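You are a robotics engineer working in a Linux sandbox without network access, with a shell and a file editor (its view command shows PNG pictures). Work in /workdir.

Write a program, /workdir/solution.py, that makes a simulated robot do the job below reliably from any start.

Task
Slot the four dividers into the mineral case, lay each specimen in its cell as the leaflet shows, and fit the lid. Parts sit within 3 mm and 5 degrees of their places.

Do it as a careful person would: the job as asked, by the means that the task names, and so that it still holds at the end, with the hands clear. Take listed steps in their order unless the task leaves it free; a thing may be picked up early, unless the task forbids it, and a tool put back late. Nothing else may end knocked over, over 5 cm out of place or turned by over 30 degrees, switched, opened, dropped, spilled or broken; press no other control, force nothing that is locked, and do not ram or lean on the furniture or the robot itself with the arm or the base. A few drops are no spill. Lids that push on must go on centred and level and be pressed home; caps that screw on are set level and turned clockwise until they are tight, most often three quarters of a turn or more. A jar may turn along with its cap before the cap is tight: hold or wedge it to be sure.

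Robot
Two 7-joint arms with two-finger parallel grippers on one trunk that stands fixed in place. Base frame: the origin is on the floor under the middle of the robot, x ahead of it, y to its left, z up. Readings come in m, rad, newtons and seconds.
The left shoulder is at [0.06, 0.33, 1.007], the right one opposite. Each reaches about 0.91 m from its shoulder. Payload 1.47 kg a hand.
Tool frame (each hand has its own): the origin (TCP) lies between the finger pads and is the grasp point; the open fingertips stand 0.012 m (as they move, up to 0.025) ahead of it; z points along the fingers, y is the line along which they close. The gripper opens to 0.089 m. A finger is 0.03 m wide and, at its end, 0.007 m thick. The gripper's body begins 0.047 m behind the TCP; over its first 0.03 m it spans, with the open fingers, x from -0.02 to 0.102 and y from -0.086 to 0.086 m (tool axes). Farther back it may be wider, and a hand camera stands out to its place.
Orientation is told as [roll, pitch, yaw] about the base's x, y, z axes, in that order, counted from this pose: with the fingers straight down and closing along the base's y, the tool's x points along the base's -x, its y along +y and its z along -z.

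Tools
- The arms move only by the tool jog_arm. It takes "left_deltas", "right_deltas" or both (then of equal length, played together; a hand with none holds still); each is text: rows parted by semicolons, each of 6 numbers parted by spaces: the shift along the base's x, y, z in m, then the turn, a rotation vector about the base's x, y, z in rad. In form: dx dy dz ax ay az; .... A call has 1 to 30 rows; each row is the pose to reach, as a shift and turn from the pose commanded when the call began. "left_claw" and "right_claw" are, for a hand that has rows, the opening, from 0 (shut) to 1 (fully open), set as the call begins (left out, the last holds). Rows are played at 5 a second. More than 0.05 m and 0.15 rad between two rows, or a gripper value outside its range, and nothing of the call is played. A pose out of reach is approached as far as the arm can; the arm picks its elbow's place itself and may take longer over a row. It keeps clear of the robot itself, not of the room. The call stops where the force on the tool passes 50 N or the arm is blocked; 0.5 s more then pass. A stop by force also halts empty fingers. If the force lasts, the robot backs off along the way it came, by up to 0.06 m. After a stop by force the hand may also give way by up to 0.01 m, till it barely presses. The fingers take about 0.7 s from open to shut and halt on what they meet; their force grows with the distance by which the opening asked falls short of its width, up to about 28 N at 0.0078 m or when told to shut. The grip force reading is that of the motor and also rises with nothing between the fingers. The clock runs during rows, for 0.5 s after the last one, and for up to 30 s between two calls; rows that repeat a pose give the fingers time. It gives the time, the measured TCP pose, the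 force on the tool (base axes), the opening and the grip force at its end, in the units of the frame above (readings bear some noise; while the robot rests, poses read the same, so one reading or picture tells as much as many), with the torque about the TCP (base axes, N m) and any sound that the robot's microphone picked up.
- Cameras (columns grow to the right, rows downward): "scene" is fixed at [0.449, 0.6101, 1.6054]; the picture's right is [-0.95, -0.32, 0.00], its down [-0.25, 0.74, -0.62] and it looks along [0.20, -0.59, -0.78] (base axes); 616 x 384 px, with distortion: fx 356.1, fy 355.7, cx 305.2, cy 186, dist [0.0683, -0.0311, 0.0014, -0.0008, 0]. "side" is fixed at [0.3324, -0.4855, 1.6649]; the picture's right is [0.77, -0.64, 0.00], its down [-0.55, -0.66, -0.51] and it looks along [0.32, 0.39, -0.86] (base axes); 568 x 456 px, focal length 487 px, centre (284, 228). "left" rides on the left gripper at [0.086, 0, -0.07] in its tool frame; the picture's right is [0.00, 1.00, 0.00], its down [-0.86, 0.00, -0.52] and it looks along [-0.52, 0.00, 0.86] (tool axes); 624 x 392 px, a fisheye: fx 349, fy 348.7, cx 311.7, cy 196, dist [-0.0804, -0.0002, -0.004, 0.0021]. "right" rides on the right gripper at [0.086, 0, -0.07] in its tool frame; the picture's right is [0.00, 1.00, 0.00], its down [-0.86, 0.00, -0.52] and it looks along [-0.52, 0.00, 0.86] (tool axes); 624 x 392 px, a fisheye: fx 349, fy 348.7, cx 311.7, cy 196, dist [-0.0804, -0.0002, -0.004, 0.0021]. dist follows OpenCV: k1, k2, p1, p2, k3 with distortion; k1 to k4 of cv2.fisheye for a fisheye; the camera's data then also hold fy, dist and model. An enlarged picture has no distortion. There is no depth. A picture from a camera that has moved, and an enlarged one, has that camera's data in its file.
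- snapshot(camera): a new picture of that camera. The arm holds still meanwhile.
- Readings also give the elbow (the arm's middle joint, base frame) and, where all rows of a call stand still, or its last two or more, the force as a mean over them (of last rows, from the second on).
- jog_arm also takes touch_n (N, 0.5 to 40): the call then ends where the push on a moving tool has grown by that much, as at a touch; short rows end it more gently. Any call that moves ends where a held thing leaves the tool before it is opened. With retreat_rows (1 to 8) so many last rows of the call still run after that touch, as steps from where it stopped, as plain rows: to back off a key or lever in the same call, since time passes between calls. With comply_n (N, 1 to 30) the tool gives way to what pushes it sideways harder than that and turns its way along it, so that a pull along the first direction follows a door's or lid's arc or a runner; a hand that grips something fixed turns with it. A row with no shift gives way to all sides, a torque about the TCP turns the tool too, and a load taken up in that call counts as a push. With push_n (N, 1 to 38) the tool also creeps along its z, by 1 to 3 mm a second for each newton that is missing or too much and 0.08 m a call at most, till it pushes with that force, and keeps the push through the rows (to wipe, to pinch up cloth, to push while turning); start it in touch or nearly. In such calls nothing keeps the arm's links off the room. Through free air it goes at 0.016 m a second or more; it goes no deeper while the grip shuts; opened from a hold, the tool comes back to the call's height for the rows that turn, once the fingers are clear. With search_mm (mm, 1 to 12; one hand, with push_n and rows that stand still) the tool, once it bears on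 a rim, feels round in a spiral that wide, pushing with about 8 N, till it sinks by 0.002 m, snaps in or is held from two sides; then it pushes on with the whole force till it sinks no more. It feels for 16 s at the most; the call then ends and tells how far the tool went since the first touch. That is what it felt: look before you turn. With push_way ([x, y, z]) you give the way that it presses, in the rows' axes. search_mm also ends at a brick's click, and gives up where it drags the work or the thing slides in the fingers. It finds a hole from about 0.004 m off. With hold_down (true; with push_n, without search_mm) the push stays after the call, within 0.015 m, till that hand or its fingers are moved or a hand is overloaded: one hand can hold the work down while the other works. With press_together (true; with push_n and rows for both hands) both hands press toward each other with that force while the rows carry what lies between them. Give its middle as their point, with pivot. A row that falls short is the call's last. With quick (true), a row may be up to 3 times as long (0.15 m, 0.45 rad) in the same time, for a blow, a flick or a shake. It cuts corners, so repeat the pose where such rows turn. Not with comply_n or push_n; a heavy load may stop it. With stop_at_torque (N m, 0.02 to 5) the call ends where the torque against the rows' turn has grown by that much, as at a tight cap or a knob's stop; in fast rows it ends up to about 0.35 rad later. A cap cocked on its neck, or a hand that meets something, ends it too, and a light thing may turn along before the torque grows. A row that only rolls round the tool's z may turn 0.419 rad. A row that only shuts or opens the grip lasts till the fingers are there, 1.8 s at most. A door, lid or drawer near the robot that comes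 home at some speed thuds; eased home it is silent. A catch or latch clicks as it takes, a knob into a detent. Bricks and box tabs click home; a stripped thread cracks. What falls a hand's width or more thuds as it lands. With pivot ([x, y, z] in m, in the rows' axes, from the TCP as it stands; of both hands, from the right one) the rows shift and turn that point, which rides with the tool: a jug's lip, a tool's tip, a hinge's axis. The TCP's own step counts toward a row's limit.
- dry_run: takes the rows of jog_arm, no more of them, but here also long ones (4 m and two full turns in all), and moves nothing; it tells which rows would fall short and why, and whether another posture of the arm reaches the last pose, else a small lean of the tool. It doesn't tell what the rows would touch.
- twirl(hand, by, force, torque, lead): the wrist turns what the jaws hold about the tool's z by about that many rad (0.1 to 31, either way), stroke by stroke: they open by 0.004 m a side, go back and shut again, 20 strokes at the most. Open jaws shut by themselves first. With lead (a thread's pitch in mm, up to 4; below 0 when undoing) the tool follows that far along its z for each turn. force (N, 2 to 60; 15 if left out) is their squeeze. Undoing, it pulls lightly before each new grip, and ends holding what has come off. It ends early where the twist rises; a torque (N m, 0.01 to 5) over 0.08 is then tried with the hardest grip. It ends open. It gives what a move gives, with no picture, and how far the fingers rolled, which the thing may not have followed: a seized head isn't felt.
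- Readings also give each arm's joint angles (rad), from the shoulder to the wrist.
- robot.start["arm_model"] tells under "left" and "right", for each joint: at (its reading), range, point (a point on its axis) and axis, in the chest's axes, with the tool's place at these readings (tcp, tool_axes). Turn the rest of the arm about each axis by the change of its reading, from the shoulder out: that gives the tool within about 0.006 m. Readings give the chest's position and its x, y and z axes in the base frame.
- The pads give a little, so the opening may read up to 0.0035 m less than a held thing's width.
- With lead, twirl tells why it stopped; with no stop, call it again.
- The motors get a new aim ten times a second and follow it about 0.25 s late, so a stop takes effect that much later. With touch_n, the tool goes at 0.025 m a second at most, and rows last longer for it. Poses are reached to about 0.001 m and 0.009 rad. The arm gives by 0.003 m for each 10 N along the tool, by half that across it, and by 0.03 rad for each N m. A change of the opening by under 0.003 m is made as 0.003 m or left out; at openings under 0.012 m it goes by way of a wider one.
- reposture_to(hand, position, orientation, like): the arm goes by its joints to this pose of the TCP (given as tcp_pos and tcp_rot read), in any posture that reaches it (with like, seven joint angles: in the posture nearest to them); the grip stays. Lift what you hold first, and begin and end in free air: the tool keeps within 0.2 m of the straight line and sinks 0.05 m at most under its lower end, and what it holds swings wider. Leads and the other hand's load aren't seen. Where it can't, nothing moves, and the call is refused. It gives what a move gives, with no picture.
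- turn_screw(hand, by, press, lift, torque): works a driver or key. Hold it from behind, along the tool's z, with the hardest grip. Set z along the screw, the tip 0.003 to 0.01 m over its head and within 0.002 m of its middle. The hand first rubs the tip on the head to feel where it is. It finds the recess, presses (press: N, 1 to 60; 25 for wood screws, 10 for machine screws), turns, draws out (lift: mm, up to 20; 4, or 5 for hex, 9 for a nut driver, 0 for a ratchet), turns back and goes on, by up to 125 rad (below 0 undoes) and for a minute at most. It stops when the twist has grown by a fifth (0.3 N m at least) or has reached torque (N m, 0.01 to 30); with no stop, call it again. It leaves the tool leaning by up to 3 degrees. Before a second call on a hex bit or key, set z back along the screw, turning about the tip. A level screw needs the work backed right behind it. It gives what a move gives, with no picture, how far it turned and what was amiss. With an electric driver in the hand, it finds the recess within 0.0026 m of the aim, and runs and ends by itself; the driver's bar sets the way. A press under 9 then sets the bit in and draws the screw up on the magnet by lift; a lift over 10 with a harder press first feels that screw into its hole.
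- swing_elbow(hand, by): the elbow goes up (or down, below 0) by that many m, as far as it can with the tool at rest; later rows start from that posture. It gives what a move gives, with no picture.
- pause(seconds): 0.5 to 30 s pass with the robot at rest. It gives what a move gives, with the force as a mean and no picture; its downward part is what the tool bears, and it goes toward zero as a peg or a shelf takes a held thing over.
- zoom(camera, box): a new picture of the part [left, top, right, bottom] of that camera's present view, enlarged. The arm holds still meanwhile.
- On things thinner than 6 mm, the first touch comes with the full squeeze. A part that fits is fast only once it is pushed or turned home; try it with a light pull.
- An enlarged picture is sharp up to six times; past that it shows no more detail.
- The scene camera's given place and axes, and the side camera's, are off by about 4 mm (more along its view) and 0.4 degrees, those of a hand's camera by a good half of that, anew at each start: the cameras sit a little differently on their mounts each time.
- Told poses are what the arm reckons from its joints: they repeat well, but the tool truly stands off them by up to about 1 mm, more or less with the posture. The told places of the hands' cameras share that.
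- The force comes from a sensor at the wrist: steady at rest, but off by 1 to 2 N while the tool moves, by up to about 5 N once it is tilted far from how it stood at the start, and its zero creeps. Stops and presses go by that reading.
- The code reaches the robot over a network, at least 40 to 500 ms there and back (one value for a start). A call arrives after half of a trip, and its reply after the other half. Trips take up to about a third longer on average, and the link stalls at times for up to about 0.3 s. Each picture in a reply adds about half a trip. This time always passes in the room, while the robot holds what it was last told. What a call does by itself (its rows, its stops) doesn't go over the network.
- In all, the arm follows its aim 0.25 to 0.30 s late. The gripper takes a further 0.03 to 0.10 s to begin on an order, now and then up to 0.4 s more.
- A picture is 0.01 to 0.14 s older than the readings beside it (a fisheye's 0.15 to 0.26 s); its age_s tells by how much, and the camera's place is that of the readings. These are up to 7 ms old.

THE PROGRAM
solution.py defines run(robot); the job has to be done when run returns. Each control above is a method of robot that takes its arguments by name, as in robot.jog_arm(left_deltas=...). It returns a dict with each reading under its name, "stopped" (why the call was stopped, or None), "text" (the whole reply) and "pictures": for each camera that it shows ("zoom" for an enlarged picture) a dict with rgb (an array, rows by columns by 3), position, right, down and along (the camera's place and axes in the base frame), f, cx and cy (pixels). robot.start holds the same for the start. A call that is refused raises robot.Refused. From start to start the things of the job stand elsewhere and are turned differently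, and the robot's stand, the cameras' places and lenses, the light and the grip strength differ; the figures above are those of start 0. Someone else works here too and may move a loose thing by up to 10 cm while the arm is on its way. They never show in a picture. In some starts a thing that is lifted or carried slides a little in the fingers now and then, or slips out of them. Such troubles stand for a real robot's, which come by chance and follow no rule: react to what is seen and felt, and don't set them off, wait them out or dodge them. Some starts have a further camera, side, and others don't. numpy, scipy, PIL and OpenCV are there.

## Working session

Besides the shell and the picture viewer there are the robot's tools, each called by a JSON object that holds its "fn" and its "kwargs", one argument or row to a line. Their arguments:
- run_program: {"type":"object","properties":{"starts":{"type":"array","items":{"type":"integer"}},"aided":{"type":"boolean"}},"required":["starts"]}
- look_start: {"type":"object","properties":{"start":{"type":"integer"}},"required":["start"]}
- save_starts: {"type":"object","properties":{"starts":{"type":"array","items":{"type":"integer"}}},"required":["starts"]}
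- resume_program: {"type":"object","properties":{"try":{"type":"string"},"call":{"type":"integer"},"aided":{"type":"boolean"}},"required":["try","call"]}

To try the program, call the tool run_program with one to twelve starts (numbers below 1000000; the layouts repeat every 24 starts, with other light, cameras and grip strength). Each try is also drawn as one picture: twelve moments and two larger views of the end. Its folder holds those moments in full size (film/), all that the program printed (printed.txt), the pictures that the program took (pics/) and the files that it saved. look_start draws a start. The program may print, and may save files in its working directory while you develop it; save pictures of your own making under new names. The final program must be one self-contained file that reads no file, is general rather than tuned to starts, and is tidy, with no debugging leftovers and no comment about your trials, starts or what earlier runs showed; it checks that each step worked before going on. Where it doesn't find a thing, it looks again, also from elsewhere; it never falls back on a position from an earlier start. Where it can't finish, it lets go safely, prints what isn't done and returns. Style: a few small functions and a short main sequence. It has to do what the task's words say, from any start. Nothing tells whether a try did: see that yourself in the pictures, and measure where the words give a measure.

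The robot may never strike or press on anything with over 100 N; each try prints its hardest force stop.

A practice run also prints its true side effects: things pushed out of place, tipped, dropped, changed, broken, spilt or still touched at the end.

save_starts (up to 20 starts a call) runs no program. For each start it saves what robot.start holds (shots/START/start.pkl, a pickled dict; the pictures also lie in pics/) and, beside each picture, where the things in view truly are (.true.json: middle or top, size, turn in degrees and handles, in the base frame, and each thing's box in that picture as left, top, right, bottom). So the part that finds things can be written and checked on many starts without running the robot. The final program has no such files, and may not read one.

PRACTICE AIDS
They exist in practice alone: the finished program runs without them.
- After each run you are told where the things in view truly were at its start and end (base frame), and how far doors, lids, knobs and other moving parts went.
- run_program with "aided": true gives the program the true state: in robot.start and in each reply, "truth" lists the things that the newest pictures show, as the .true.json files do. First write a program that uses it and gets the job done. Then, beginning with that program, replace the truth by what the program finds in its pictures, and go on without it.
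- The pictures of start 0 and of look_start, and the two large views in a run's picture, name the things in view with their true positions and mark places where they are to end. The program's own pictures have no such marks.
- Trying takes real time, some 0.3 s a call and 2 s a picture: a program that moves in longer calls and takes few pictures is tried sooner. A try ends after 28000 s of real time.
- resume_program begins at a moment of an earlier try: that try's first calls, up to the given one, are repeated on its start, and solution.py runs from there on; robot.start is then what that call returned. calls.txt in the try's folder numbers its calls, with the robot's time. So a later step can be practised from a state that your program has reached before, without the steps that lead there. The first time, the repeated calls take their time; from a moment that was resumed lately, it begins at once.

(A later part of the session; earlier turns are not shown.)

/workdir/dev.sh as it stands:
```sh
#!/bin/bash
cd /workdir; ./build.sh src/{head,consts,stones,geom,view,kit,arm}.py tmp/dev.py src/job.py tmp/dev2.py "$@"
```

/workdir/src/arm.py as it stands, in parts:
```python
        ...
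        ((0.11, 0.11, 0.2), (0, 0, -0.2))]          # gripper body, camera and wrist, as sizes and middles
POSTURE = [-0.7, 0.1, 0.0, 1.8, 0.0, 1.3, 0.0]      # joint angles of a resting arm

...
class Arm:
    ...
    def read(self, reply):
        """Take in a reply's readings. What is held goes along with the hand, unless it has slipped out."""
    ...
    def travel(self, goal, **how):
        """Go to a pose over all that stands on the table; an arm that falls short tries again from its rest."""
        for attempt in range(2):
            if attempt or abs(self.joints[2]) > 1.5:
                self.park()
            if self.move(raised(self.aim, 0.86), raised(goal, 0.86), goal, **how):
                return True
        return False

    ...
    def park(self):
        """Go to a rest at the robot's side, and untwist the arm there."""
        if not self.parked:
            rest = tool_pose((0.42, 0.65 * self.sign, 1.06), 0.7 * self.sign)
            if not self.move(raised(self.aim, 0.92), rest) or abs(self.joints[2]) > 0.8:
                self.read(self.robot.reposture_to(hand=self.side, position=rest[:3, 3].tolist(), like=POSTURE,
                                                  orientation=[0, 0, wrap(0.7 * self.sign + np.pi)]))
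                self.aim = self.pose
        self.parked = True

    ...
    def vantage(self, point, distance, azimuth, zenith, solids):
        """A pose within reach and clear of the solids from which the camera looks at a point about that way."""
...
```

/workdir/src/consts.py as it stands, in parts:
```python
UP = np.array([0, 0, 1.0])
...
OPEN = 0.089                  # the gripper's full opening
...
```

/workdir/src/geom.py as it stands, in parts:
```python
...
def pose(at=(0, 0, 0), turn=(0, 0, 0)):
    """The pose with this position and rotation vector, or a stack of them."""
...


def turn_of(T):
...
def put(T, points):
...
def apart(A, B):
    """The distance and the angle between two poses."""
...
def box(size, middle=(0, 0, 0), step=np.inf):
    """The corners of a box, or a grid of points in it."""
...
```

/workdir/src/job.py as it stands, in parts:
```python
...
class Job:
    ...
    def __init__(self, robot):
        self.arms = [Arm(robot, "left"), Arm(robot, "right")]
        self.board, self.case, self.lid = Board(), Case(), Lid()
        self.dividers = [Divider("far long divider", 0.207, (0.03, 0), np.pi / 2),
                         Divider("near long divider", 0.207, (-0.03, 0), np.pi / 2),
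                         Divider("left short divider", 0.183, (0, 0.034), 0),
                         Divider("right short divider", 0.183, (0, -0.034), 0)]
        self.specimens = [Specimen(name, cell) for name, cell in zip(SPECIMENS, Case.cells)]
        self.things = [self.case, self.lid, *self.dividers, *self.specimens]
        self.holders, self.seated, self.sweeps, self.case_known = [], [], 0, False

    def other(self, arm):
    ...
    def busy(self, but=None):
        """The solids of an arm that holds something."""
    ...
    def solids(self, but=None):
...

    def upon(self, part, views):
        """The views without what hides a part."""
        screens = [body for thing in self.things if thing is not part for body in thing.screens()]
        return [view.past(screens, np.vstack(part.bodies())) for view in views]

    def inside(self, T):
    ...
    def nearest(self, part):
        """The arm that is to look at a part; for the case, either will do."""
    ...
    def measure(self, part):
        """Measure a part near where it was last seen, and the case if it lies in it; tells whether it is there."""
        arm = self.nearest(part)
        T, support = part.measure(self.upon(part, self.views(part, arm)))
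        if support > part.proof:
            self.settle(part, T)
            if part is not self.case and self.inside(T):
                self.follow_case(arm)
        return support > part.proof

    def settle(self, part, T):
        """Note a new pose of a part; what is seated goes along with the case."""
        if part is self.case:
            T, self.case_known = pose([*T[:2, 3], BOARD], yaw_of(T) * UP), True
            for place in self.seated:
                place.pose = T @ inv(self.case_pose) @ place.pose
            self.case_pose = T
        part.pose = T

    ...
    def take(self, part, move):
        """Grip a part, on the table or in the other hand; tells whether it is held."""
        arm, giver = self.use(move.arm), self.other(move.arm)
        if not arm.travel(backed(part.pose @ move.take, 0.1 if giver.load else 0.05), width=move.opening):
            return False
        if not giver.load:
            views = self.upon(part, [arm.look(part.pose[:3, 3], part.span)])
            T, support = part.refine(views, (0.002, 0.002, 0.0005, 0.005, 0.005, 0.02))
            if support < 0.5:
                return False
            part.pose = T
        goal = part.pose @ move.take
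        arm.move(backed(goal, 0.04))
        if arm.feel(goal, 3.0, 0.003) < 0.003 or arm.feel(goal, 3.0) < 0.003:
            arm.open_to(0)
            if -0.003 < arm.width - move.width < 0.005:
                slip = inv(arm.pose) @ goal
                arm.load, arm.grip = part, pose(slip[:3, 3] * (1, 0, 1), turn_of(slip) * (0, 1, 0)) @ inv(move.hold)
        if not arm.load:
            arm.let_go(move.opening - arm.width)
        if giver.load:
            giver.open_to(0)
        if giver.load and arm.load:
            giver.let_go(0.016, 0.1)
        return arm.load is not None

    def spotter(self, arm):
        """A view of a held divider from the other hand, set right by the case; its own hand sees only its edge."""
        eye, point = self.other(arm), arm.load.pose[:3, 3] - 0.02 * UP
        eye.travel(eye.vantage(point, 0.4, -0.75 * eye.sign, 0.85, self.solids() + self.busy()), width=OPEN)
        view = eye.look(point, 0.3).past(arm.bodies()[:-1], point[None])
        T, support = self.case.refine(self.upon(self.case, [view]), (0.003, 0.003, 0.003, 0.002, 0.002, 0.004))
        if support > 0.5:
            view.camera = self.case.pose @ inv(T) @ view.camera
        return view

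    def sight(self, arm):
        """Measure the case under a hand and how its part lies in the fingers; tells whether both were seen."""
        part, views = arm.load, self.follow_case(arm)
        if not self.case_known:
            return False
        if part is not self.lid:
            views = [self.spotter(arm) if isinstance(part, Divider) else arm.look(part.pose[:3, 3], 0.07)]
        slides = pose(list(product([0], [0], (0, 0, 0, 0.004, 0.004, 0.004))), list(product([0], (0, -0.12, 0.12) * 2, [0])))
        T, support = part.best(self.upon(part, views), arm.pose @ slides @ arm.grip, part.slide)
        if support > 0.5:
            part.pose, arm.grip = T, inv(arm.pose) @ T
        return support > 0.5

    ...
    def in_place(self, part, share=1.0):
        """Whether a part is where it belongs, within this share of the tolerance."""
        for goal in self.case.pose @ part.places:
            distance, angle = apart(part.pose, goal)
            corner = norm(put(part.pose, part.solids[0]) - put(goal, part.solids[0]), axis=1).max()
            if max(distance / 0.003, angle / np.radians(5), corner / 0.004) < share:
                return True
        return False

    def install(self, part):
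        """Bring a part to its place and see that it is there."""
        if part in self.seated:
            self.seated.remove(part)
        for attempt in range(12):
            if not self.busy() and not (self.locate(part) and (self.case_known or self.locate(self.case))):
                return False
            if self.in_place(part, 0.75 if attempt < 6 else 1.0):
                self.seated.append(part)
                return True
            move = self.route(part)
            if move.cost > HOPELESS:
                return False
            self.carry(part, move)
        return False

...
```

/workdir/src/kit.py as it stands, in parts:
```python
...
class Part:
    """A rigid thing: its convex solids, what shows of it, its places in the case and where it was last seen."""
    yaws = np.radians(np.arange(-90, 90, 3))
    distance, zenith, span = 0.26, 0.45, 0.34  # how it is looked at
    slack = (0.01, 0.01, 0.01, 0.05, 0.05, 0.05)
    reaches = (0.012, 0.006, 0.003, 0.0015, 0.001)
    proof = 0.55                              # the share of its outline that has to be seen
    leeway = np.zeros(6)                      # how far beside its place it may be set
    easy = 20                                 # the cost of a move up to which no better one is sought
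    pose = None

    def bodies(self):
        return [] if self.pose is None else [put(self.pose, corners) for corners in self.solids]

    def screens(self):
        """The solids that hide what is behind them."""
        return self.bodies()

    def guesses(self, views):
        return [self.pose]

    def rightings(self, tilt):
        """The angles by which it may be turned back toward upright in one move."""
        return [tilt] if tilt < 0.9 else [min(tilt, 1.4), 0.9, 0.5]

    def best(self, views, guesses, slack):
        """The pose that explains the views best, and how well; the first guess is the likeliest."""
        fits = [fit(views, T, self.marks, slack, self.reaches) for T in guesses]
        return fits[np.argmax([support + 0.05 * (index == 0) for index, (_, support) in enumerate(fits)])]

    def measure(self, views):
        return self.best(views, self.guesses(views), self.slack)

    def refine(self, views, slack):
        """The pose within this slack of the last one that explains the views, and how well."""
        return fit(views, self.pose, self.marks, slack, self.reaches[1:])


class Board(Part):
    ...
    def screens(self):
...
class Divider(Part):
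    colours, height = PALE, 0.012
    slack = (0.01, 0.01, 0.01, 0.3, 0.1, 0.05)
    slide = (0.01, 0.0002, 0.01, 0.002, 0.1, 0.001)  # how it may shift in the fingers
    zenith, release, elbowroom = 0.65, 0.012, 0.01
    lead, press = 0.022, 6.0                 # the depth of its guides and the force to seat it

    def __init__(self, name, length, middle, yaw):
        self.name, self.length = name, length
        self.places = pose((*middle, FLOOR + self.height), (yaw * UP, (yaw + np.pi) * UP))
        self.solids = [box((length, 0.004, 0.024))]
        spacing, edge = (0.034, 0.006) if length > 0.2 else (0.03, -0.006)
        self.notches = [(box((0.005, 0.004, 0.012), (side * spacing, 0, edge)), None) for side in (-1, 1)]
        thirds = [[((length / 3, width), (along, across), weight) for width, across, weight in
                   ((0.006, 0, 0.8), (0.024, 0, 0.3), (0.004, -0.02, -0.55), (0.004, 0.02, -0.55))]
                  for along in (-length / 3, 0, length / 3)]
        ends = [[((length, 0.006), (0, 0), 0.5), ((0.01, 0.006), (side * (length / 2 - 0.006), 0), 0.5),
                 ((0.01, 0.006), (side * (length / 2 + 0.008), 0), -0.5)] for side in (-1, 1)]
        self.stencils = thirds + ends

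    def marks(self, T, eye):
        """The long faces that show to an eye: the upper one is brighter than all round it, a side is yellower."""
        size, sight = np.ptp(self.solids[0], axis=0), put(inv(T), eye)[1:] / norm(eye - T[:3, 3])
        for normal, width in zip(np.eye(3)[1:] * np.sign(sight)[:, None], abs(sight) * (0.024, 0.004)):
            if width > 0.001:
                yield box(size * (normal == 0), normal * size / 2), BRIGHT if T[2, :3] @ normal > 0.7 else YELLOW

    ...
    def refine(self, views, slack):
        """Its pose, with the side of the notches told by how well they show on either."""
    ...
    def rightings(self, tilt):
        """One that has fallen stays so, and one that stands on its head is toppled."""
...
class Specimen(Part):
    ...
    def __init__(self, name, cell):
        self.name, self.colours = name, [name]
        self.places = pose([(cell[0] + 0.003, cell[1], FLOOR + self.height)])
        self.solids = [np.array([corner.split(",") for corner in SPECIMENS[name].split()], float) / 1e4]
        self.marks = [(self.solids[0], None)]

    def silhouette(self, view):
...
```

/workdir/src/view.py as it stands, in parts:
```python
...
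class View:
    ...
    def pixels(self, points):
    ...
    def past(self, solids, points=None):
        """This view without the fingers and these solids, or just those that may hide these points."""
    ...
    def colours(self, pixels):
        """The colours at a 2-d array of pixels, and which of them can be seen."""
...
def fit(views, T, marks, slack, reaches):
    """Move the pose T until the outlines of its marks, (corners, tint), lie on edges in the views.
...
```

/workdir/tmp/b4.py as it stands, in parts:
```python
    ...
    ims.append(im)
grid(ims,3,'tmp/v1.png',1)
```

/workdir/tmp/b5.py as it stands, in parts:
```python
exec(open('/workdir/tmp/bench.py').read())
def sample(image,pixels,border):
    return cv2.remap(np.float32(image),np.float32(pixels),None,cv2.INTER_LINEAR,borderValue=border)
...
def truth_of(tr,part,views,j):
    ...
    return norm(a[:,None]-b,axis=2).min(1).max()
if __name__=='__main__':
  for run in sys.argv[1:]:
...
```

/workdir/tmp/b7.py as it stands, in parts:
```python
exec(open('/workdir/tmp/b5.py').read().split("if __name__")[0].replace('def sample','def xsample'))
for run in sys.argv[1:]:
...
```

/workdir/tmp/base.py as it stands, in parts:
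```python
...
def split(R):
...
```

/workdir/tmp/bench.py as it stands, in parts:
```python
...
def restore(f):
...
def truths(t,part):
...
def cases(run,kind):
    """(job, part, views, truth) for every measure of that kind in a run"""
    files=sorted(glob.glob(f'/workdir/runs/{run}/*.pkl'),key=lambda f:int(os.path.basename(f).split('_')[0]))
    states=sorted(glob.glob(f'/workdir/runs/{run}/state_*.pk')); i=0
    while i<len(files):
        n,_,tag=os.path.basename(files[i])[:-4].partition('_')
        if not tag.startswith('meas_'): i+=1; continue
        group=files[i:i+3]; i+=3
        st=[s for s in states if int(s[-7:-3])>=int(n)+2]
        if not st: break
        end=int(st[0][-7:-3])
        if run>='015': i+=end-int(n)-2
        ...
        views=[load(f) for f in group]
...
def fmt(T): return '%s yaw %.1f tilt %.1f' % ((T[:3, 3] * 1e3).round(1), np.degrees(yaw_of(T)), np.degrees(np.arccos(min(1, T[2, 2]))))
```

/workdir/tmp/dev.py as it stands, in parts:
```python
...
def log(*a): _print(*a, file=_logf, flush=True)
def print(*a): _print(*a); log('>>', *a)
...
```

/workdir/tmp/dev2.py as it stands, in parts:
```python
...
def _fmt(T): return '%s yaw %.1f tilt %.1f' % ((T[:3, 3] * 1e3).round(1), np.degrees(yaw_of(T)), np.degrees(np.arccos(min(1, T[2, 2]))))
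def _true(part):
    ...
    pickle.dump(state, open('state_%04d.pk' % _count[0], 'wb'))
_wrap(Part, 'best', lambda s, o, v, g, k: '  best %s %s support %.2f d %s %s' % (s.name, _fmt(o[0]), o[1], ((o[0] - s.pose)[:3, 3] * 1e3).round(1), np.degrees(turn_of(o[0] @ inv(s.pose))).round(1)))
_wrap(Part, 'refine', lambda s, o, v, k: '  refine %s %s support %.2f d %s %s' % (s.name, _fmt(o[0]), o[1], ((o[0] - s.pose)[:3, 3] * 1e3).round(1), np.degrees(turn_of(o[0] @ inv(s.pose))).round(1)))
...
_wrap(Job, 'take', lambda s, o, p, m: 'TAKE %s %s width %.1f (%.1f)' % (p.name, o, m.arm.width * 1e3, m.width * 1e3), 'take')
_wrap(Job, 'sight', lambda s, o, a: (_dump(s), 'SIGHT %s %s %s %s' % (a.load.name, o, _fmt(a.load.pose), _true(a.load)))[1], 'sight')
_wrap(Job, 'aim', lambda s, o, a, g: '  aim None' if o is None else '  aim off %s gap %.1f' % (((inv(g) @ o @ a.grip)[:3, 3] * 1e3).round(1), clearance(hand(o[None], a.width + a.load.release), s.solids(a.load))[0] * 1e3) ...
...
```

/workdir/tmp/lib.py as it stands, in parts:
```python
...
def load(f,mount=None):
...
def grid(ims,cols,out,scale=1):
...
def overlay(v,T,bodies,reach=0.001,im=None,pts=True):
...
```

```bash
cd /workdir && python3 - <<'E'
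s=open('src/kit.py').read()
s=s.replace('''    def guesses(self, views):
        return [self.pose @ pose(turn=turn * UP) for turn in (0, np.pi)]
''','''    def screens(self):
        return self.bodies()[:-1]

    def guesses(self, views):
        return [self.pose @ pose(turn=turn * UP) for turn in (0, np.pi)]
''')
open('src/kit.py','w').write(s)
E
python3 tmp/b7.py 015_start2 015_start0 014_start3
```

```text
015_start2 17 far lo true s0.77 [5 good 0.83 bad 0.55] [5 good 0.82 bad 0.56] [2 good 0.82 bad 0.64] 1.0s
015_start2 24 far lo true s0.79 [1 good 0.79 bad 0.31] [3 good 0.82 bad 0.32] [3 good 0.80 bad 0.30] 1.1s
015_start2 29 near l true s0.65 [5 good 0.68 bad 0.58] [5 good 0.71 bad 0.46] [7 good 0.68 bad 0.48] 1.1s
015_start2 36 near l true s0.58 [4 good 0.76 bad 0.53] [4 good 0.77 bad 0.47] [3 good 0.74 bad 0.44] 1.2s
015_start0 17 far lo true s0.89 [4 good 0.91 bad 0.55] [4 good 0.91 bad 0.53] [3 good 0.91 bad 0.50] 1.1s
015_start0 24 far lo true s0.82 [2 good 0.84 bad 0.40] [4 good 0.83 bad 0.40] [2 good 0.83 bad 0.40] 1.1s
015_start0 29 near l true s0.90 [7 good 0.89 bad 0.43] [7 good 0.90 bad 0.56] [5 good 0.89 bad 0.73] 1.1s
015_start0 36 near l true s0.91 [3 good 0.89 bad 0.62] [3 good 0.88 bad 0.62] [5 good 0.90 bad 0.59] 1.1s
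015_start0 41 left s true s0.84 [6 good 0.84 bad 0.15] [5 good 0.84 bad 0.46] [5 good 0.84 bad 0.36] 1.1s
015_start0 51 left s true s0.83 [3 good 0.88 bad 0.50] [4 good 0.87 bad 0.42] [7 good 0.87 bad 0.39] 1.1s
015_start0 56 right  true s0.91 [5 good 0.90 bad 0.52] [8 good 0.90 bad 0.02] [7 good 0.90 bad 0.15] 1.1s
015_start0 63 right  true s0.98 [4 good 0.97 bad 0.52] [5 good 0.98 bad 0.54] [5 good 0.99 bad 0.49] 1.1s
014_start3 31 far lo true s0.66 [8 good 0.66 bad 0.17] [3 good 0.66 bad 0.82] [6 good 0.66 bad 0.77] 1.1s
014_start3 43 far lo true s0.83 [2 good 0.78 bad 0.70] [5 good 0.77 bad 0.76] [3 good 0.79 bad 0.76] 1.1s
014_start3 126 far lo true s0.77 [8 good 0.74 bad 0.14] [6 good 0.74 bad 0.41] [7 good 0.73 bad 0.05] 1.1s
014_start3 143 near l true s0.82 [4 good 0.86 bad 0.10] [6 good 0.85 bad 0.59] [6 good 0.86 bad 0.12] 1.2s
```

```bash
cd /workdir && python3 - <<'E'
s=open('src/kit.py').read()
s=s.replace('''    def refine(self, views, slack):
        """Its pose, with the side of the notches told by how well they show on either."""
        T, support = super().refine(views, slack)
''','''    def best(self, views, guesses, slack):
        """Its pose, with the side of the notches told by how well they show on either."""
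        T, support = super().best(views, guesses, slack)
''')
open('src/kit.py','w').write(s)
E
cat > tmp/b8.py <<'E'
exec(open('/workdir/tmp/b5.py').read().split("if __name__")[0].replace('def sample','def xsample'))
ims=[]
for run in sys.argv[1:]:
    for j,part,views,tr,n in cases(run,Divider):
        if run=='014_start3' and n not in (31,43,126,143,183,199,171): continue
        if n==126: tr=dict(centre=[0.69,-0.09,0.774],yaw=-95,tilt=89)
        truth=pose(tr['centre'],np.radians(tr['yaw']+180)*UP); part.pose=truth
        if run=='014_start3': j.things=[j.case,j.lid,part]
        v=j.upon(part,views); truth,ts=truth_of(tr,part,v,j)
        both=truth@pose(turn=[(0,0,0),(np.pi,0,0)])
        print(run,n,part.name[:6],tr['tilt'],[round(fit(v,T,part.notches,np.full(6,1e-4),[0.003])[1],2) for T in both],[[round(fit([x],T,part.notches,np.full(6,1e-4),[0.003])[1],2) for T in both] for x in v])
        if (run[:3],n) in (('014',126),('014',183),('014',171),('015',17),('015',41),('015',24)):
            for x in v[:2]:
                c=x.pixels(truth[:3,3]).astype(int); ims.append(overlay(x,truth,part.notches,pts=False)[c[1]-80:c[1]+80,c[0]-80:c[0]+80])
grid(ims[:15],5,'tmp/v1.png',2.2)
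E
python3 tmp/b8.py 015_start2 015_start0 014_start3
```

```text
015_start2 17 far lo 0 [0.56, 0.51] [[0.53, 0.6], [0.45, 0.5], [0.69, 0.44]]
015_start2 24 far lo 0 [0.43, 0.43] [[0.5, 0.39], [0.52, 0.44], [0.25, 0.43]]
015_start2 29 near l 0 [0.49, 0.46] [[0.67, 0.5], [0.27, 0.4], [0.44, 0.43]]
015_start2 36 near l 0 [0.51, 0.59] [[0.42, 0.57], [0.73, 0.57], [0.42, 0.63]]
015_start0 17 far lo 0 [0.5, 0.48] [[0.39, 0.57], [0.42, 0.5], [0.64, 0.39]]
015_start0 24 far lo 0 [0.53, 0.34] [[0.67, 0.42], [0.54, 0.17], [0.33, 0.4]]
015_start0 29 near l 0 [0.53, 0.47] [[0.45, 0.53], [0.33, 0.53], [0.72, 0.39]]
015_start0 36 near l 0 [0.59, 0.51] [[0.41, 0.5], [0.5, 0.63], [0.81, 0.42]]
015_start0 41 left s 0 [0.63, 0.39] [[0.78, 0.39], [0.52, 0.3], [0.56, 0.37]]
015_start0 51 left s 0 [0.0, 0.0] [[0.0, 0.0], [0.0, 0.0], [0.0, 0.0]]
015_start0 56 right  0 [0.58, 0.41] [[0.75, 0.33], [0.52, 0.37], [0.43, 0.52]]
015_start0 63 right  0 [0.0, 0.0] [[0.0, 0.0], [0.0, 0.0], [0.0, 0.0]]
014_start3 31 far lo 8 [0.72, 0.39] [[0.73, 0.15], [0.89, 0.61], [0.59, 0.48]]
014_start3 43 far lo 9 [0.49, 0.43] [[0.73, 0.54], [0.38, 0.25], [0.33, 0.46]]
014_start3 126 far lo 89 [0.22, 0.79] [[0.22, 0.78], [0.22, 0.92], [0.23, 0.83]]
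014_start3 143 near l 10 [0.37, 0.39] [[0.25, 0.47], [0.4, 0.41], [0.41, 0.33]]
014_start3 171 left s 0 [0.62, 0.67] [[0.78, 0.78], [0.33, 0.42], [0.7, 0.78]]
014_start3 183 left s 0 [0.1, 0.04] [[0.0, 0.0], [0.0, 0.0], [0.42, 0.17]]
014_start3 199 right  5 [0.49, 0.42] [[0.42, 0.33], [0.47, 0.61], [0.54, 0.37]]
```

View /workdir/tmp/v1.png

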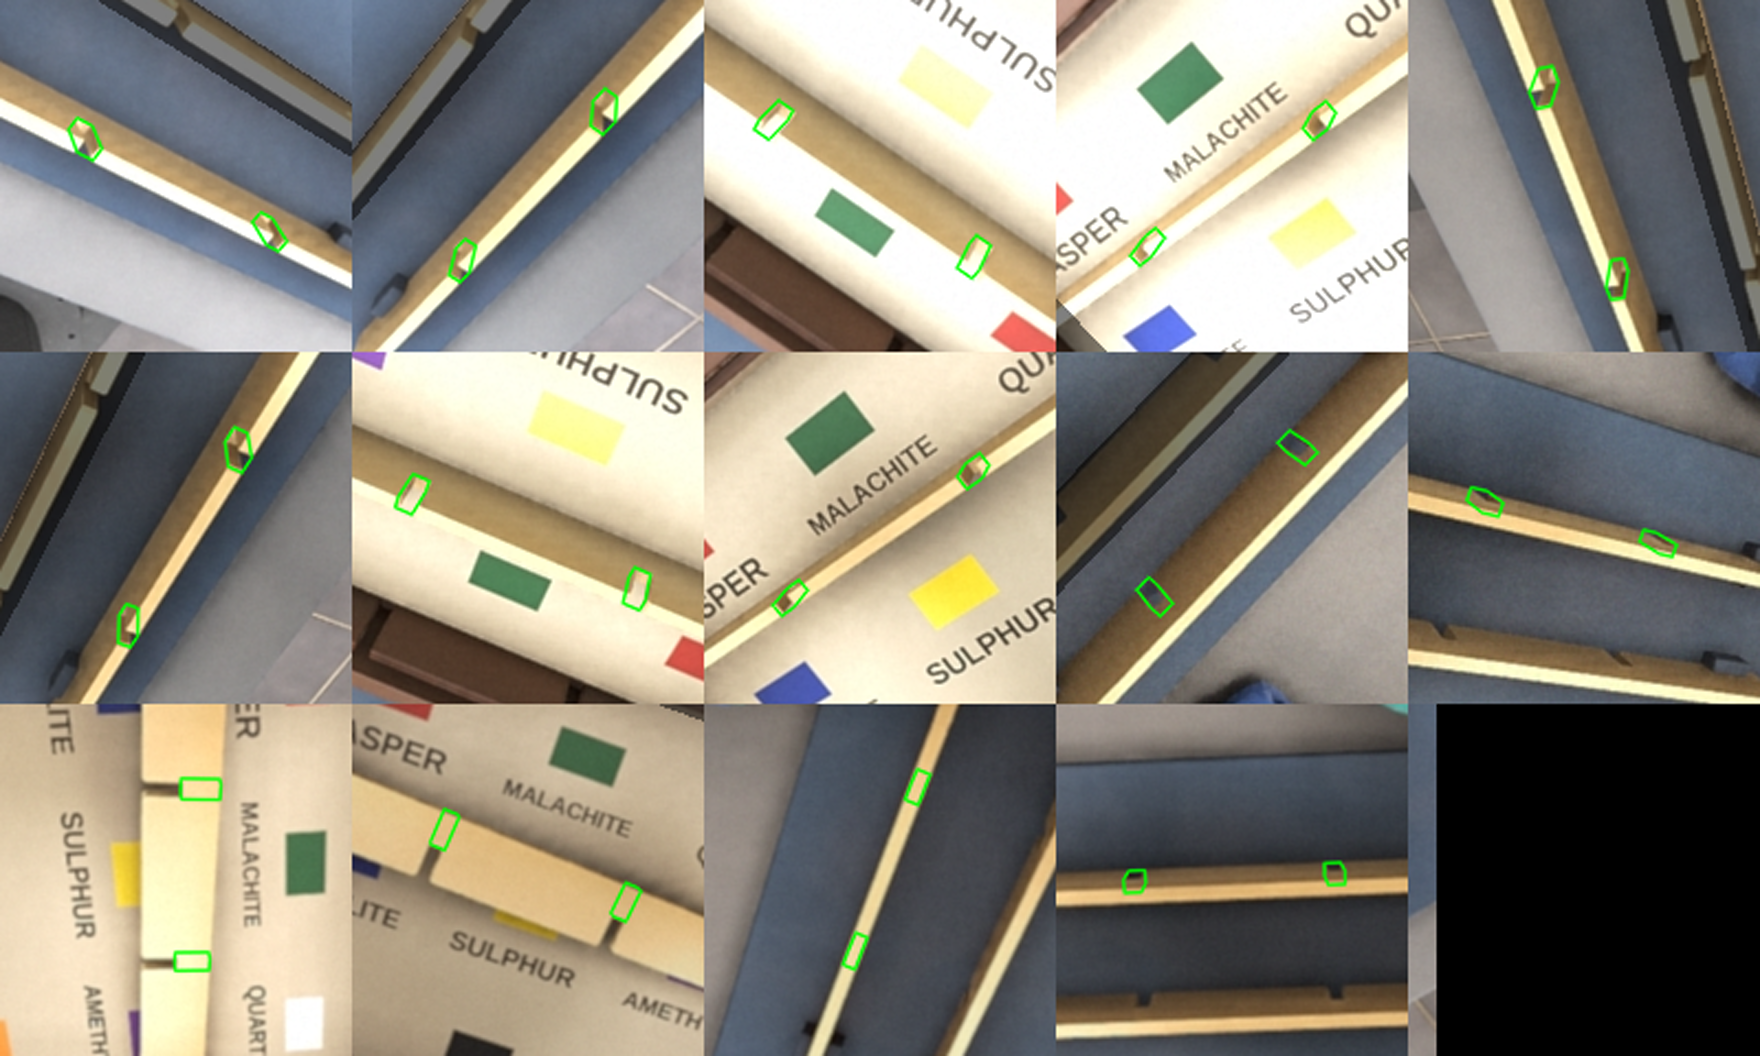

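```bash
cd /workdir && python3 - <<'E'
s=open('src/kit.py').read()
s=s.replace('''        spacing, edge = (0.034, 0.006) if length > 0.2 else (0.03, -0.006)
        self.notches = [(box((0.005, 0.004, 0.012), (side * spacing, 0, edge)), None) for side in (-1, 1)]
''','''        self.notches = [(side * 0.034, 0, 0.007) if length > 0.2 else (side * 0.03, 0, -0.007) for side in (-1, 1)]
''')
a=s.index('    def best(self, views, guesses, slack):\n        """Its pose, with'); b=s.index('    def rightings(self, tilt):\n        """One that')
s=s[:a]+'''    def notching(self, view, T):
        """How much its colour is broken where it has its notches in this pose."""
        facing = (0, 0.002 * np.sign(put(inv(T), view.camera[:3, 3])[1]), 0)
        colour, seen = view.colours(view.pixels(put(T, [box((0.02, 0, 0), notch, 0.001) + facing for notch in self.notches])))
        level = np.log(colour + 12)
        return (norm(level - np.median(level, 1, keepdims=True), axis=2) * seen).max(1).min()

    def best(self, views, guesses, slack):
        """The best pose, turned over if the notches show on the other edge."""
        T, support = super().best(views, guesses, slack)
        both = T @ pose(turn=[(0, 0, 0), (np.pi, 0, 0)])
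        return max(both, key=lambda T: np.mean([self.notching(view, T) for view in views]) + 0.1 * T[2, 2]), support

'''+s[b:]
open('src/kit.py','w').write(s)
E
cat > tmp/b8.py <<'E'
exec(open('/workdir/tmp/b5.py').read().split("if __name__")[0].replace('def sample','def xsample'))
for run in sys.argv[1:]:
    for j,part,views,tr,n in cases(run,Divider):
        if run=='014_start3' and n not in (31,43,126,143,183,199,171): continue
        if n==126: tr=dict(centre=[0.69,-0.09,0.774],yaw=-95,tilt=89)
        truth=pose(tr['centre'],np.radians(tr['yaw']+180)*UP); part.pose=truth
        if run=='014_start3': j.things=[j.case,j.lid,part]
        v=j.upon(part,views); truth,ts=truth_of(tr,part,v,j)
        both=truth@pose(turn=[(0,0,0),(np.pi,0,0)])
        N=np.array([[part.notching(x,T) for T in both] for x in v])
        print(run,n,part.name[:6],tr['tilt'],N.mean(0).round(2),N.T.round(2).tolist())
E
python3 tmp/b8.py 015_start2 015_start0 014_start3 | sed 's/\(\.[0-9][0-9]\)[0-9]*/\1/g'
```

```text
015_start2 17 far lo 0 [0.43 0.03] [[0.40, 0.18, 0.72], [0.01, 0.01, 0.03]]
015_start2 24 far lo 0 [0.56 0.03] [[0.68, 0.33, 0.64], [0.02, 0.02, 0.01]]
015_start2 29 near l 0 [0.51 0.05] [[0.38, 0.55, 0.57], [0.09, 0.02, 0.03]]
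015_start2 36 near l 0 [0.46 0.04] [[0.46, 0.25, 0.64], [0.02, 0.05, 0.05]]
015_start0 17 far lo 0 [0.42 0.05] [[0.37, 0.23, 0.66], [0.03, 0.05, 0.03]]
015_start0 24 far lo 0 [0.57 0.04] [[0.68, 0.43, 0.58], [0.02, 0.07, 0.02]]
015_start0 29 near l 0 [0.56 0.05] [[0.52, 0.43, 0.70], [0.07, 0.05, 0.02]]
015_start0 36 near l 0 [0.62 0.03] [[0.75, 0.47, 0.62], [0.01, 0.05, 0.01]]
015_start0 41 left s 0 [0.59 0.05] [[0.50, 0.40, 0.85], [0.05, 0.05, 0.05]]
015_start0 51 left s 0 [0.21 0.15] [[0.31, 0.18, 0.10], [0.15, 0.12, 0.18]]
015_start0 56 right  0 [0.68 0.04] [[0.56, 0.66, 0.80], [0.02, 0.03, 0.03]]
015_start0 63 right  0 [0.12 0.13] [[0.07, 0.10, 0.18], [0.09, 0.07, 0.23]]
014_start3 31 far lo 8 [0.52 0.1 ] [[0.25, 0.40, 0.89], [0.15, 0.09, 0.07]]
014_start3 43 far lo 9 [0.25 0.04] [[0.18, 0.18, 0.37], [0.03, 0.03, 0.02]]
014_start3 126 far lo 89 [0.02 1.14] [[0.00, 0.02, 0.01], [1.37, 1.23, 0.81]]
014_start3 143 near l 10 [0.17 0.05] [[0.02, 0.33, 0.15], [0.03, 0.05, 0.05]]
014_start3 171 left s 0 [0.36 0.08] [[0.05, 0.91, 0.11], [0.05, 0.05, 0.10]]
014_start3 183 left s 0 [0.06 0.01] [[0.0, 0.0, 0.18], [0.0, 0.0, 0.02]]
014_start3 199 right  5 [0.31 0.05] [[0.28, 0.44, 0.20], [0.03, 0.07, 0.03]]
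```

```bash
cd /workdir && cat > tmp/b9.py <<'E'
exec(open('/workdir/tmp/bench.py').read())
for run in sys.argv[1:]:
    states=sorted(glob.glob(f'runs/{run}/state_*.pk')); ns=[int(s[-7:-3]) for s in states]
    for f in sorted(glob.glob(f'runs/{run}/*.pkl')):
        n,_,tag=os.path.basename(f)[:-4].partition('_'); n=int(n)
        if tag.startswith('take_'):
            j=restore(states[max(i for i,k in enumerate(ns) if k<n)]); part=[t for t in j.things if t.name.replace(' ','')[:8]==tag[5:]][0]
            T,s=part.refine(j.upon(part,[load(f)]),(0.002, 0.002, 0.0005, 0.005, 0.005, 0.02))
        elif tag=='sight' and n in ns:
            j=restore(states[ns.index(n)]); part=max(j.things,key=lambda t:t.pose[2,3])
            T,s=part.best(j.upon(part,[load(f)]),[part.pose],part.slide)
        else: continue
        tr=min(truths(load(f).raw['truth'],part),key=lambda x:norm(np.array(x['centre'])-part.pose[:3,3]))
        print(n,tag[:5],part.name[:6],'%.2f'%s,fmt(T),'d',((T[:3,3]-tr['centre'])*1e3).round(1),tr['yaw']+90,tr['tilt'])
E
python3 tmp/b9.py 015_start0 015_start2
```

```text
20 take_ far lo 1.00 [550.8 270.5 760.3] yaw -90.1 tilt 0.0 d [0.8 0.5 0.3] 0.0 0
23 sight far lo 0.48 [705.3   3.9 815.6] yaw -89.9 tilt 0.0 d [ 0.3 -1.1  0.6] 0.0 0
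32 take_ near l 1.00 [590.6 270.9 760.5] yaw -90.1 tilt 0.2 d [0.6 0.9 0.5] 0.0 0
35 sight near l 0.51 [645.3   4.8 815. ] yaw -90.0 tilt 0.2 d [ 0.3 -1.2 -0. ] 0.0 0
44 take_ left s 0.81 [ 810.4 -259.9  760.4] yaw -90.0 tilt 0.1 d [0.4 0.1 0.4] 0.0 0
47 sight left s 0.25 [674.3  38.8 818.7] yaw 179.7 tilt 1.6 d [-1.7 -0.2  3.7] 270.0 0
50 sight left s 0.22 [675.  39. 818.] yaw 179.7 tilt 1.6 d [-2. -0.  3.] 270.0 0
59 take_ right  1.00 [ 768.3 -260.4  760.6] yaw -90.2 tilt 0.2 d [ 0.3 -0.4  0.6] 0.0 0
62 sight right  0.40 [671.3 -29.3 818. ] yaw 179.9 tilt 0.5 d [-2.7 -0.3  3. ] -90.0 0
71 take_ quartz 0.75 [ 705.  -272.6  758.6] yaw 97.8 tilt 0.2 d [-0.   0.4 -0.4] 98.0 0
74 sight quartz 0.76 [736.7 -63.9 814.7] yaw -0.9 tilt 0.2 d [-0.3  0.1  0.7] 0.0 0
83 take_ malach 0.81 [ 666.9 -402.8  751.3] yaw -61.6 tilt 0.3 d [-0.1  0.2  0.3] -61.0 0
86 sight malach 0.86 [738.3   2.8 813.2] yaw -1.1 tilt 0.7 d [-0.7 -0.2  0.2] 0.0 0
95 take_ jasper 0.85 [ 560.1 -232.2  758.8] yaw 155.2 tilt 0.2 d [ 0.1 -0.2 -0.2] 155.0 0
99 take_ jasper 0.81 [ 555.3 -161.7  759.2] yaw -0.0 tilt 0.3 d [0.3 1.3 0.2] 0.0 0
102 sight jasper 0.76 [737.7  70.9 814. ] yaw -0.3 tilt 0.7 d [-0.3  1.9 -0. ] 0.0 0
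111 take_ amethy 0.81 [ 709.5 -344.4  758.8] yaw 129.1 tilt 0.6 d [ 0.5  0.6 -0.2] 129.0 0
115 take_ amethy 0.72 [ 554.8 -162.6  758.8] yaw -0.6 tilt 0.2 d [-0.2 -0.6 -0.2] 0.0 0
118 sight amethy 0.79 [677.7 -65.2 813. ] yaw -0.5 tilt 1.3 d [-0.3 -0.2 -0. ] -1.0 0
127 take_ sulphu 0.78 [ 629.9 -185.6  759.4] yaw -23.4 tilt 0.3 d [-0.1  0.4  0.4] -23.0 0
130 sight sulphu 0.76 [678.7   2.4 813.2] yaw -1.3 tilt 1.0 d [-0.3  0.4  0.2] -1.0 1
139 take_ sodali 0.56 [ 782.  -385.1  758. ] yaw 78.8 tilt 0.7 d [-1.  -1.1 -1. ] 79.0 0
142 sight sodali 0.84 [680.9  67.9 813.9] yaw -0.9 tilt 0.4 d [ 0.9 -0.1 -1.1] -1.0 1
151 take_ calcit 0.68 [ 630.3 -259.5  758.6] yaw -16.6 tilt 0.7 d [ 0.3  0.5 -0.4] -17.0 0
154 sight calcit 0.79 [617.5 -66.6 814.2] yaw -0.3 tilt 0.8 d [ 0.5 -0.6  0.2] 0.0 1
163 take_ obsidi 0.77 [ 697.1 -211.2  759. ] yaw 2.2 tilt 0.8 d [ 0.1 -0.2  0. ] 2.0 0
166 sight obsidi 0.72 [618.4   2.2 814.9] yaw -0.2 tilt 1.9 d [ 0.4  0.2 -0.1] 0.0 2
172 take_ obsidi 0.53 [619.    0.4 766.9] yaw -3.1 tilt 1.9 d [ 1.  -0.6 -0.1] -4.0 0
176 take_ obsidi 0.70 [ 555.6 -162.1  758.8] yaw 0.1 tilt 1.0 d [ 0.6  0.9 -0.2] 0.0 0
179 sight obsidi 0.80 [618.2  -0.1 814.4] yaw -0.9 tilt 2.3 d [1.2 0.9 0.4] 0.0 1
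20 take_ far lo 1.00 [550.5 321.  759.9] yaw -89.8 tilt 0.2 d [ 0.5  1.  -0.1] 0.0 0
23 sight far lo 0.53 [705.1  53.6 813.8] yaw -89.9 tilt 0.5 d [ 0.1 -1.4 -1.2] 0.0 0
32 take_ near l 0.97 [589.  319.5 762.7] yaw -89.8 tilt 0.4 d [-1.  -0.5  2.7] 0.0 0
35 sight near l 0.55 [644.8  54.3 812.3] yaw 90.1 tilt 0.7 d [-1.2  0.3  0.3] 180.0 0
```

```bash
cd /workdir && cat > tmp/b10.py <<'E'
exec(open('/workdir/tmp/bench.py').read())
ims=[]
for run,n in (('015_start0',23),('015_start0',47),('015_start0',62),('015_start2',35)):
    j=restore(f'runs/{run}/state_{n:04d}.pk'); part=max(j.things,key=lambda t:t.pose[2,3]); v=load(f'runs/{run}/{n:03d}_sight.pkl')
    T,s=j.case.refine(j.upon(j.case,[v]),(0.003, 0.003, 0.003, 0.002, 0.002, 0.004)); v.camera=j.case.pose@inv(T)@v.camera
    v=j.upon(part,[v])[0]
    T,s=part.best([v],[part.pose],part.slide); print(s,fmt(T),fmt(part.pose))
    ims.append(overlay(v,part.pose,part.marks(part.pose,v.camera[:3,3]),0.002)[100:460])
grid(ims,2,'tmp/v1.png',1.5)
E
python3 tmp/b10.py
```

```text
0.48333333333333334 [705.2   5.7 815.7] yaw -89.9 tilt 0.1 [705.2   6.3 815.8] yaw -89.9 tilt 0.1
0.25892857142857145 [674.1  38.8 817.7] yaw 179.7 tilt 1.8 [675.3  38.7 815.1] yaw 179.7 tilt 0.3
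0.41964285714285715 [674.2 -29.3 815.7] yaw 179.9 tilt 0.4 [674.1 -29.3 815.8] yaw 179.9 tilt 0.4
0.5294117647058824 [644.8  54.  812.7] yaw 90.1 tilt 0.5 [644.8  54.  812.8] yaw 90.0 tilt 0.5
```

View /workdir/tmp/v1.png

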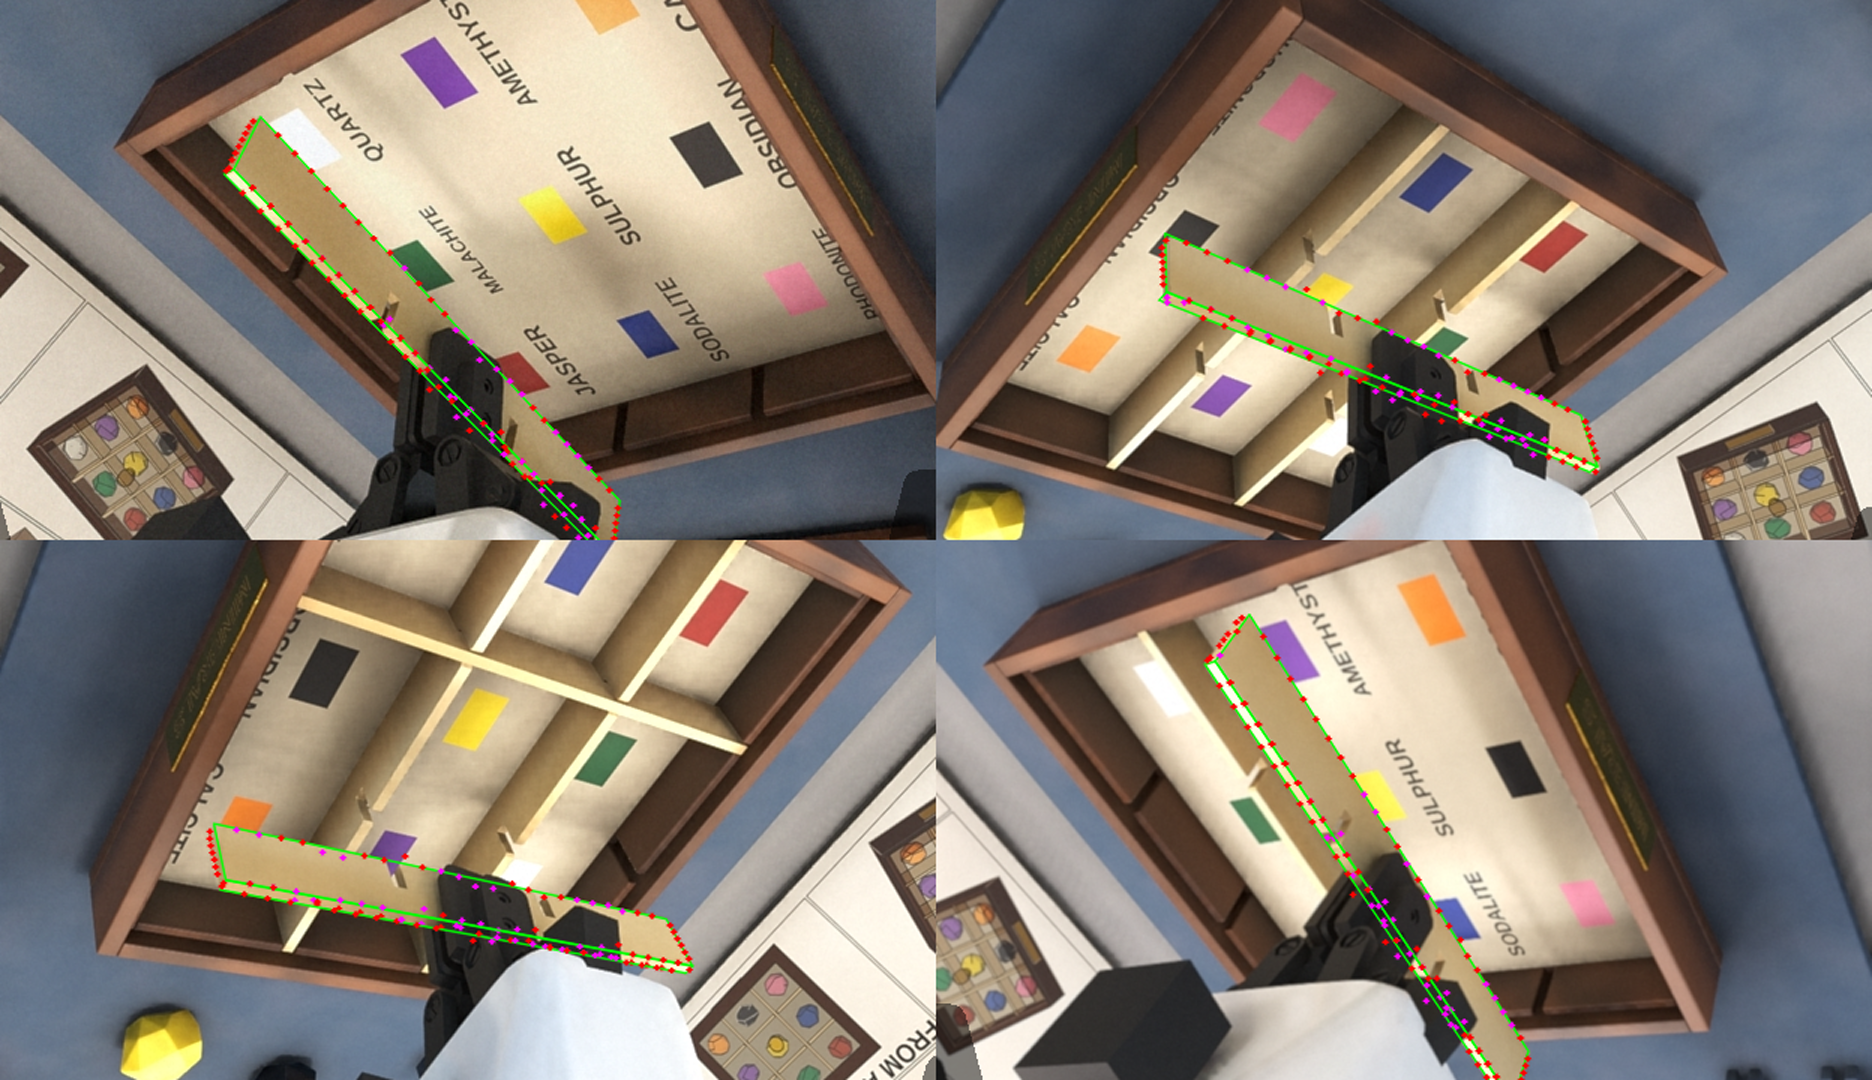

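```bash
cd /workdir && python3 - <<'E'
s=open('src/kit.py').read()
def rep(a,b,cnt=1):
    global s
    assert s.count(a)>=1,a
    s=s.replace(a,b) if cnt==0 else s.replace(a,b,cnt)
rep('''    def best(self, views, guesses, slack):
        """The pose that explains the views best, and how well; the first guess is the likeliest."""
        fits = [fit(views, T, self.marks, slack, self.reaches) for T in guesses]''','''    def best(self, views, guesses, slack, marks=None):
        """The pose that explains the views best, and how well; the first guess is the likeliest."""
        fits = [fit(views, T, marks or self.marks, slack, self.reaches) for T in guesses]''')
rep('''    def measure(self, views):
        return self.best(views, self.guesses(views), self.slack)
''','''    def measure(self, views, guesses=None):
        return self.best(views, guesses or self.guesses(views), self.slack)
''')
rep('''    def marks(self, T, eye):''','''    def shading(self, T, eye):''')
rep('''        self.notches = [''','''        self.marks = [(self.solids[0], None)]
        self.notches = [''')
rep('''    def best(self, views, guesses, slack):
        """The best pose, turned over if the notches show on the other edge."""
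        T, support = super().best(views, guesses, slack)
''','''    def measure(self, views, guesses=None):
        return self.best(views, guesses or self.guesses(views), self.slack, self.shading)

    def best(self, views, guesses, slack, marks=None):
        """The best pose, turned over if the notches show on the other edge."""
        T, support = super().best(views, guesses, slack, marks)
''')
rep('''    easy = 20  ''','''    play = np.ones(3)                         # the axes along which it can lie beside its place
    easy = 20  ''')
rep('''    zenith, release, elbowroom = 0.65, 0.012, 0.01
''','''    zenith, release, elbowroom, play = 0.65, 0.012, 0.01, (0, 1, 1)
''')
open('src/kit.py','w').write(s)

s=open('src/arm.py').read()
rep("POSTURE = [-0.7, 0.1, 0.0, 1.8, 0.0, 1.3, 0.0] ","POSTURE = [-0.7, 0.3, 0.0, 1.6, 0.0, 1.3, 0.0] ")
rep("(0.42, 0.65 * self.sign, 1.06)","(0.48, 0.71 * self.sign, 1.03)")
rep("abs(self.joints[2]) > 1.5","abs(self.joints[2]) > 1.4")
open('src/arm.py','w').write(s)

s=open('src/job.py').read()
rep("self.holders, self.seated, self.sweeps, self.case_known = [], [], 0, False","self.holders, self.seated, self.sweeps, self.case_known = [], {}, 0, False")
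rep('''    def upon(self, part, views):
        """The views without what hides a part."""
        screens = [body for thing in self.things if thing is not part for body in thing.screens()]
        return [view.past(screens, np.vstack(part.bodies())) for view in views]
''','''    def upon(self, part, views, alone=False):
        """The views without what hides a part, or without all other things."""
        screens = [body for thing in self.things if thing is not part for body in thing.screens()]
        return [view.past(screens, None if alone else np.vstack(part.bodies())) for view in views]
''')
rep('''        arm = self.nearest(part)
        T, support = part.measure(self.upon(part, self.views(part, arm)))
        if support''','''        arm, last = self.nearest(part), part.pose
        views = self.views(part, arm)
        part.pose, _ = part.measure(self.upon(part, views, isinstance(part, Divider)))
        (T, support), part.pose = part.measure(self.upon(part, views), [part.pose]), last
        if support''')
rep('''            for place in self.seated:
                place.pose = T @ inv(self.case_pose) @ place.pose
            self.case_pose = T
''','''            for content, place in self.seated.items():
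                content.pose = T @ place
''')
rep('''        if part in self.seated:
            self.seated.remove(part)
''','''        self.seated.pop(part, None)
''')
rep("self.seated.append(part)","self.seated[part] = inv(self.case.pose) @ part.pose")
rep('''        eye, point = self.other(arm), arm.load.pose[:3, 3] - 0.02 * UP
        eye.travel(eye.vantage(point, 0.4, -0.75 * eye.sign, 0.85, self.solids() + self.busy()), width=OPEN)
''','''        eye, point = self.other(arm), arm.load.pose[:3, 3] - 0.02 * UP
        azimuth = -eye.sign * (0.4 + abs(arm.load.pose[0, 0]))
        eye.travel(eye.vantage(point, 0.4, azimuth, 0.85, self.solids() + self.busy()), width=OPEN)
''')
rep('''        slides = pose(list(product([0], [0], (0, 0, 0, 0.004, 0.004, 0.004))), list(product([0], (0, -0.12, 0.12) * 2, [0])))
''','''        slides = np.array([pose(drop * UP, (0, tilt, 0)) for drop, tilt in product((0, 0.004), (0, -0.12, 0.12))])
''')
rep('''            distance, angle = apart(part.pose, goal)
            corner = norm(put(part.pose, part.solids[0]) - put(goal, part.solids[0]), axis=1).max()
            if max(distance / 0.003, angle / np.radians(5), corner / 0.004) < share:
''','''            off = inv(goal) @ part.pose
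            shift, corner = off[:3, 3] * part.play, (put(off, part.solids[0]) - part.solids[0]) * part.play
            if max(norm(shift) / 0.003, norm(turn_of(off)) / np.radians(5), norm(corner, axis=1).max() / 0.004) < share:
''')
rep('''        if support > 0.5:
            part.pose, arm.grip = T, inv(arm.pose) @ T
        return support > 0.5''','''        if support > part.proof:
            part.pose, arm.grip = T, inv(arm.pose) @ T
        return support > part.proof''')
rep('''            if support < 0.5:
                return False''','''            if support < 0.8 * part.proof:
                return False''')
open('src/job.py','w').write(s)
s=open('tmp/dev2.py').read()
rep("lambda s, o, v, g, k: '  best","lambda s, o, v, g, *k: '  best")
rep("'SIGHT %s %s %s %s' % (a.load.name, o, _fmt(a.load.pose), _true(a.load))","'SIGHT %s %s %s %s' % (a.load.name, o, _fmt(a.load.pose), _true(a.load)) if a.load else 'SIGHT lost'")
open('tmp/dev2.py','w').write(s)
E
./dev.sh
```

```text
(no output)
```

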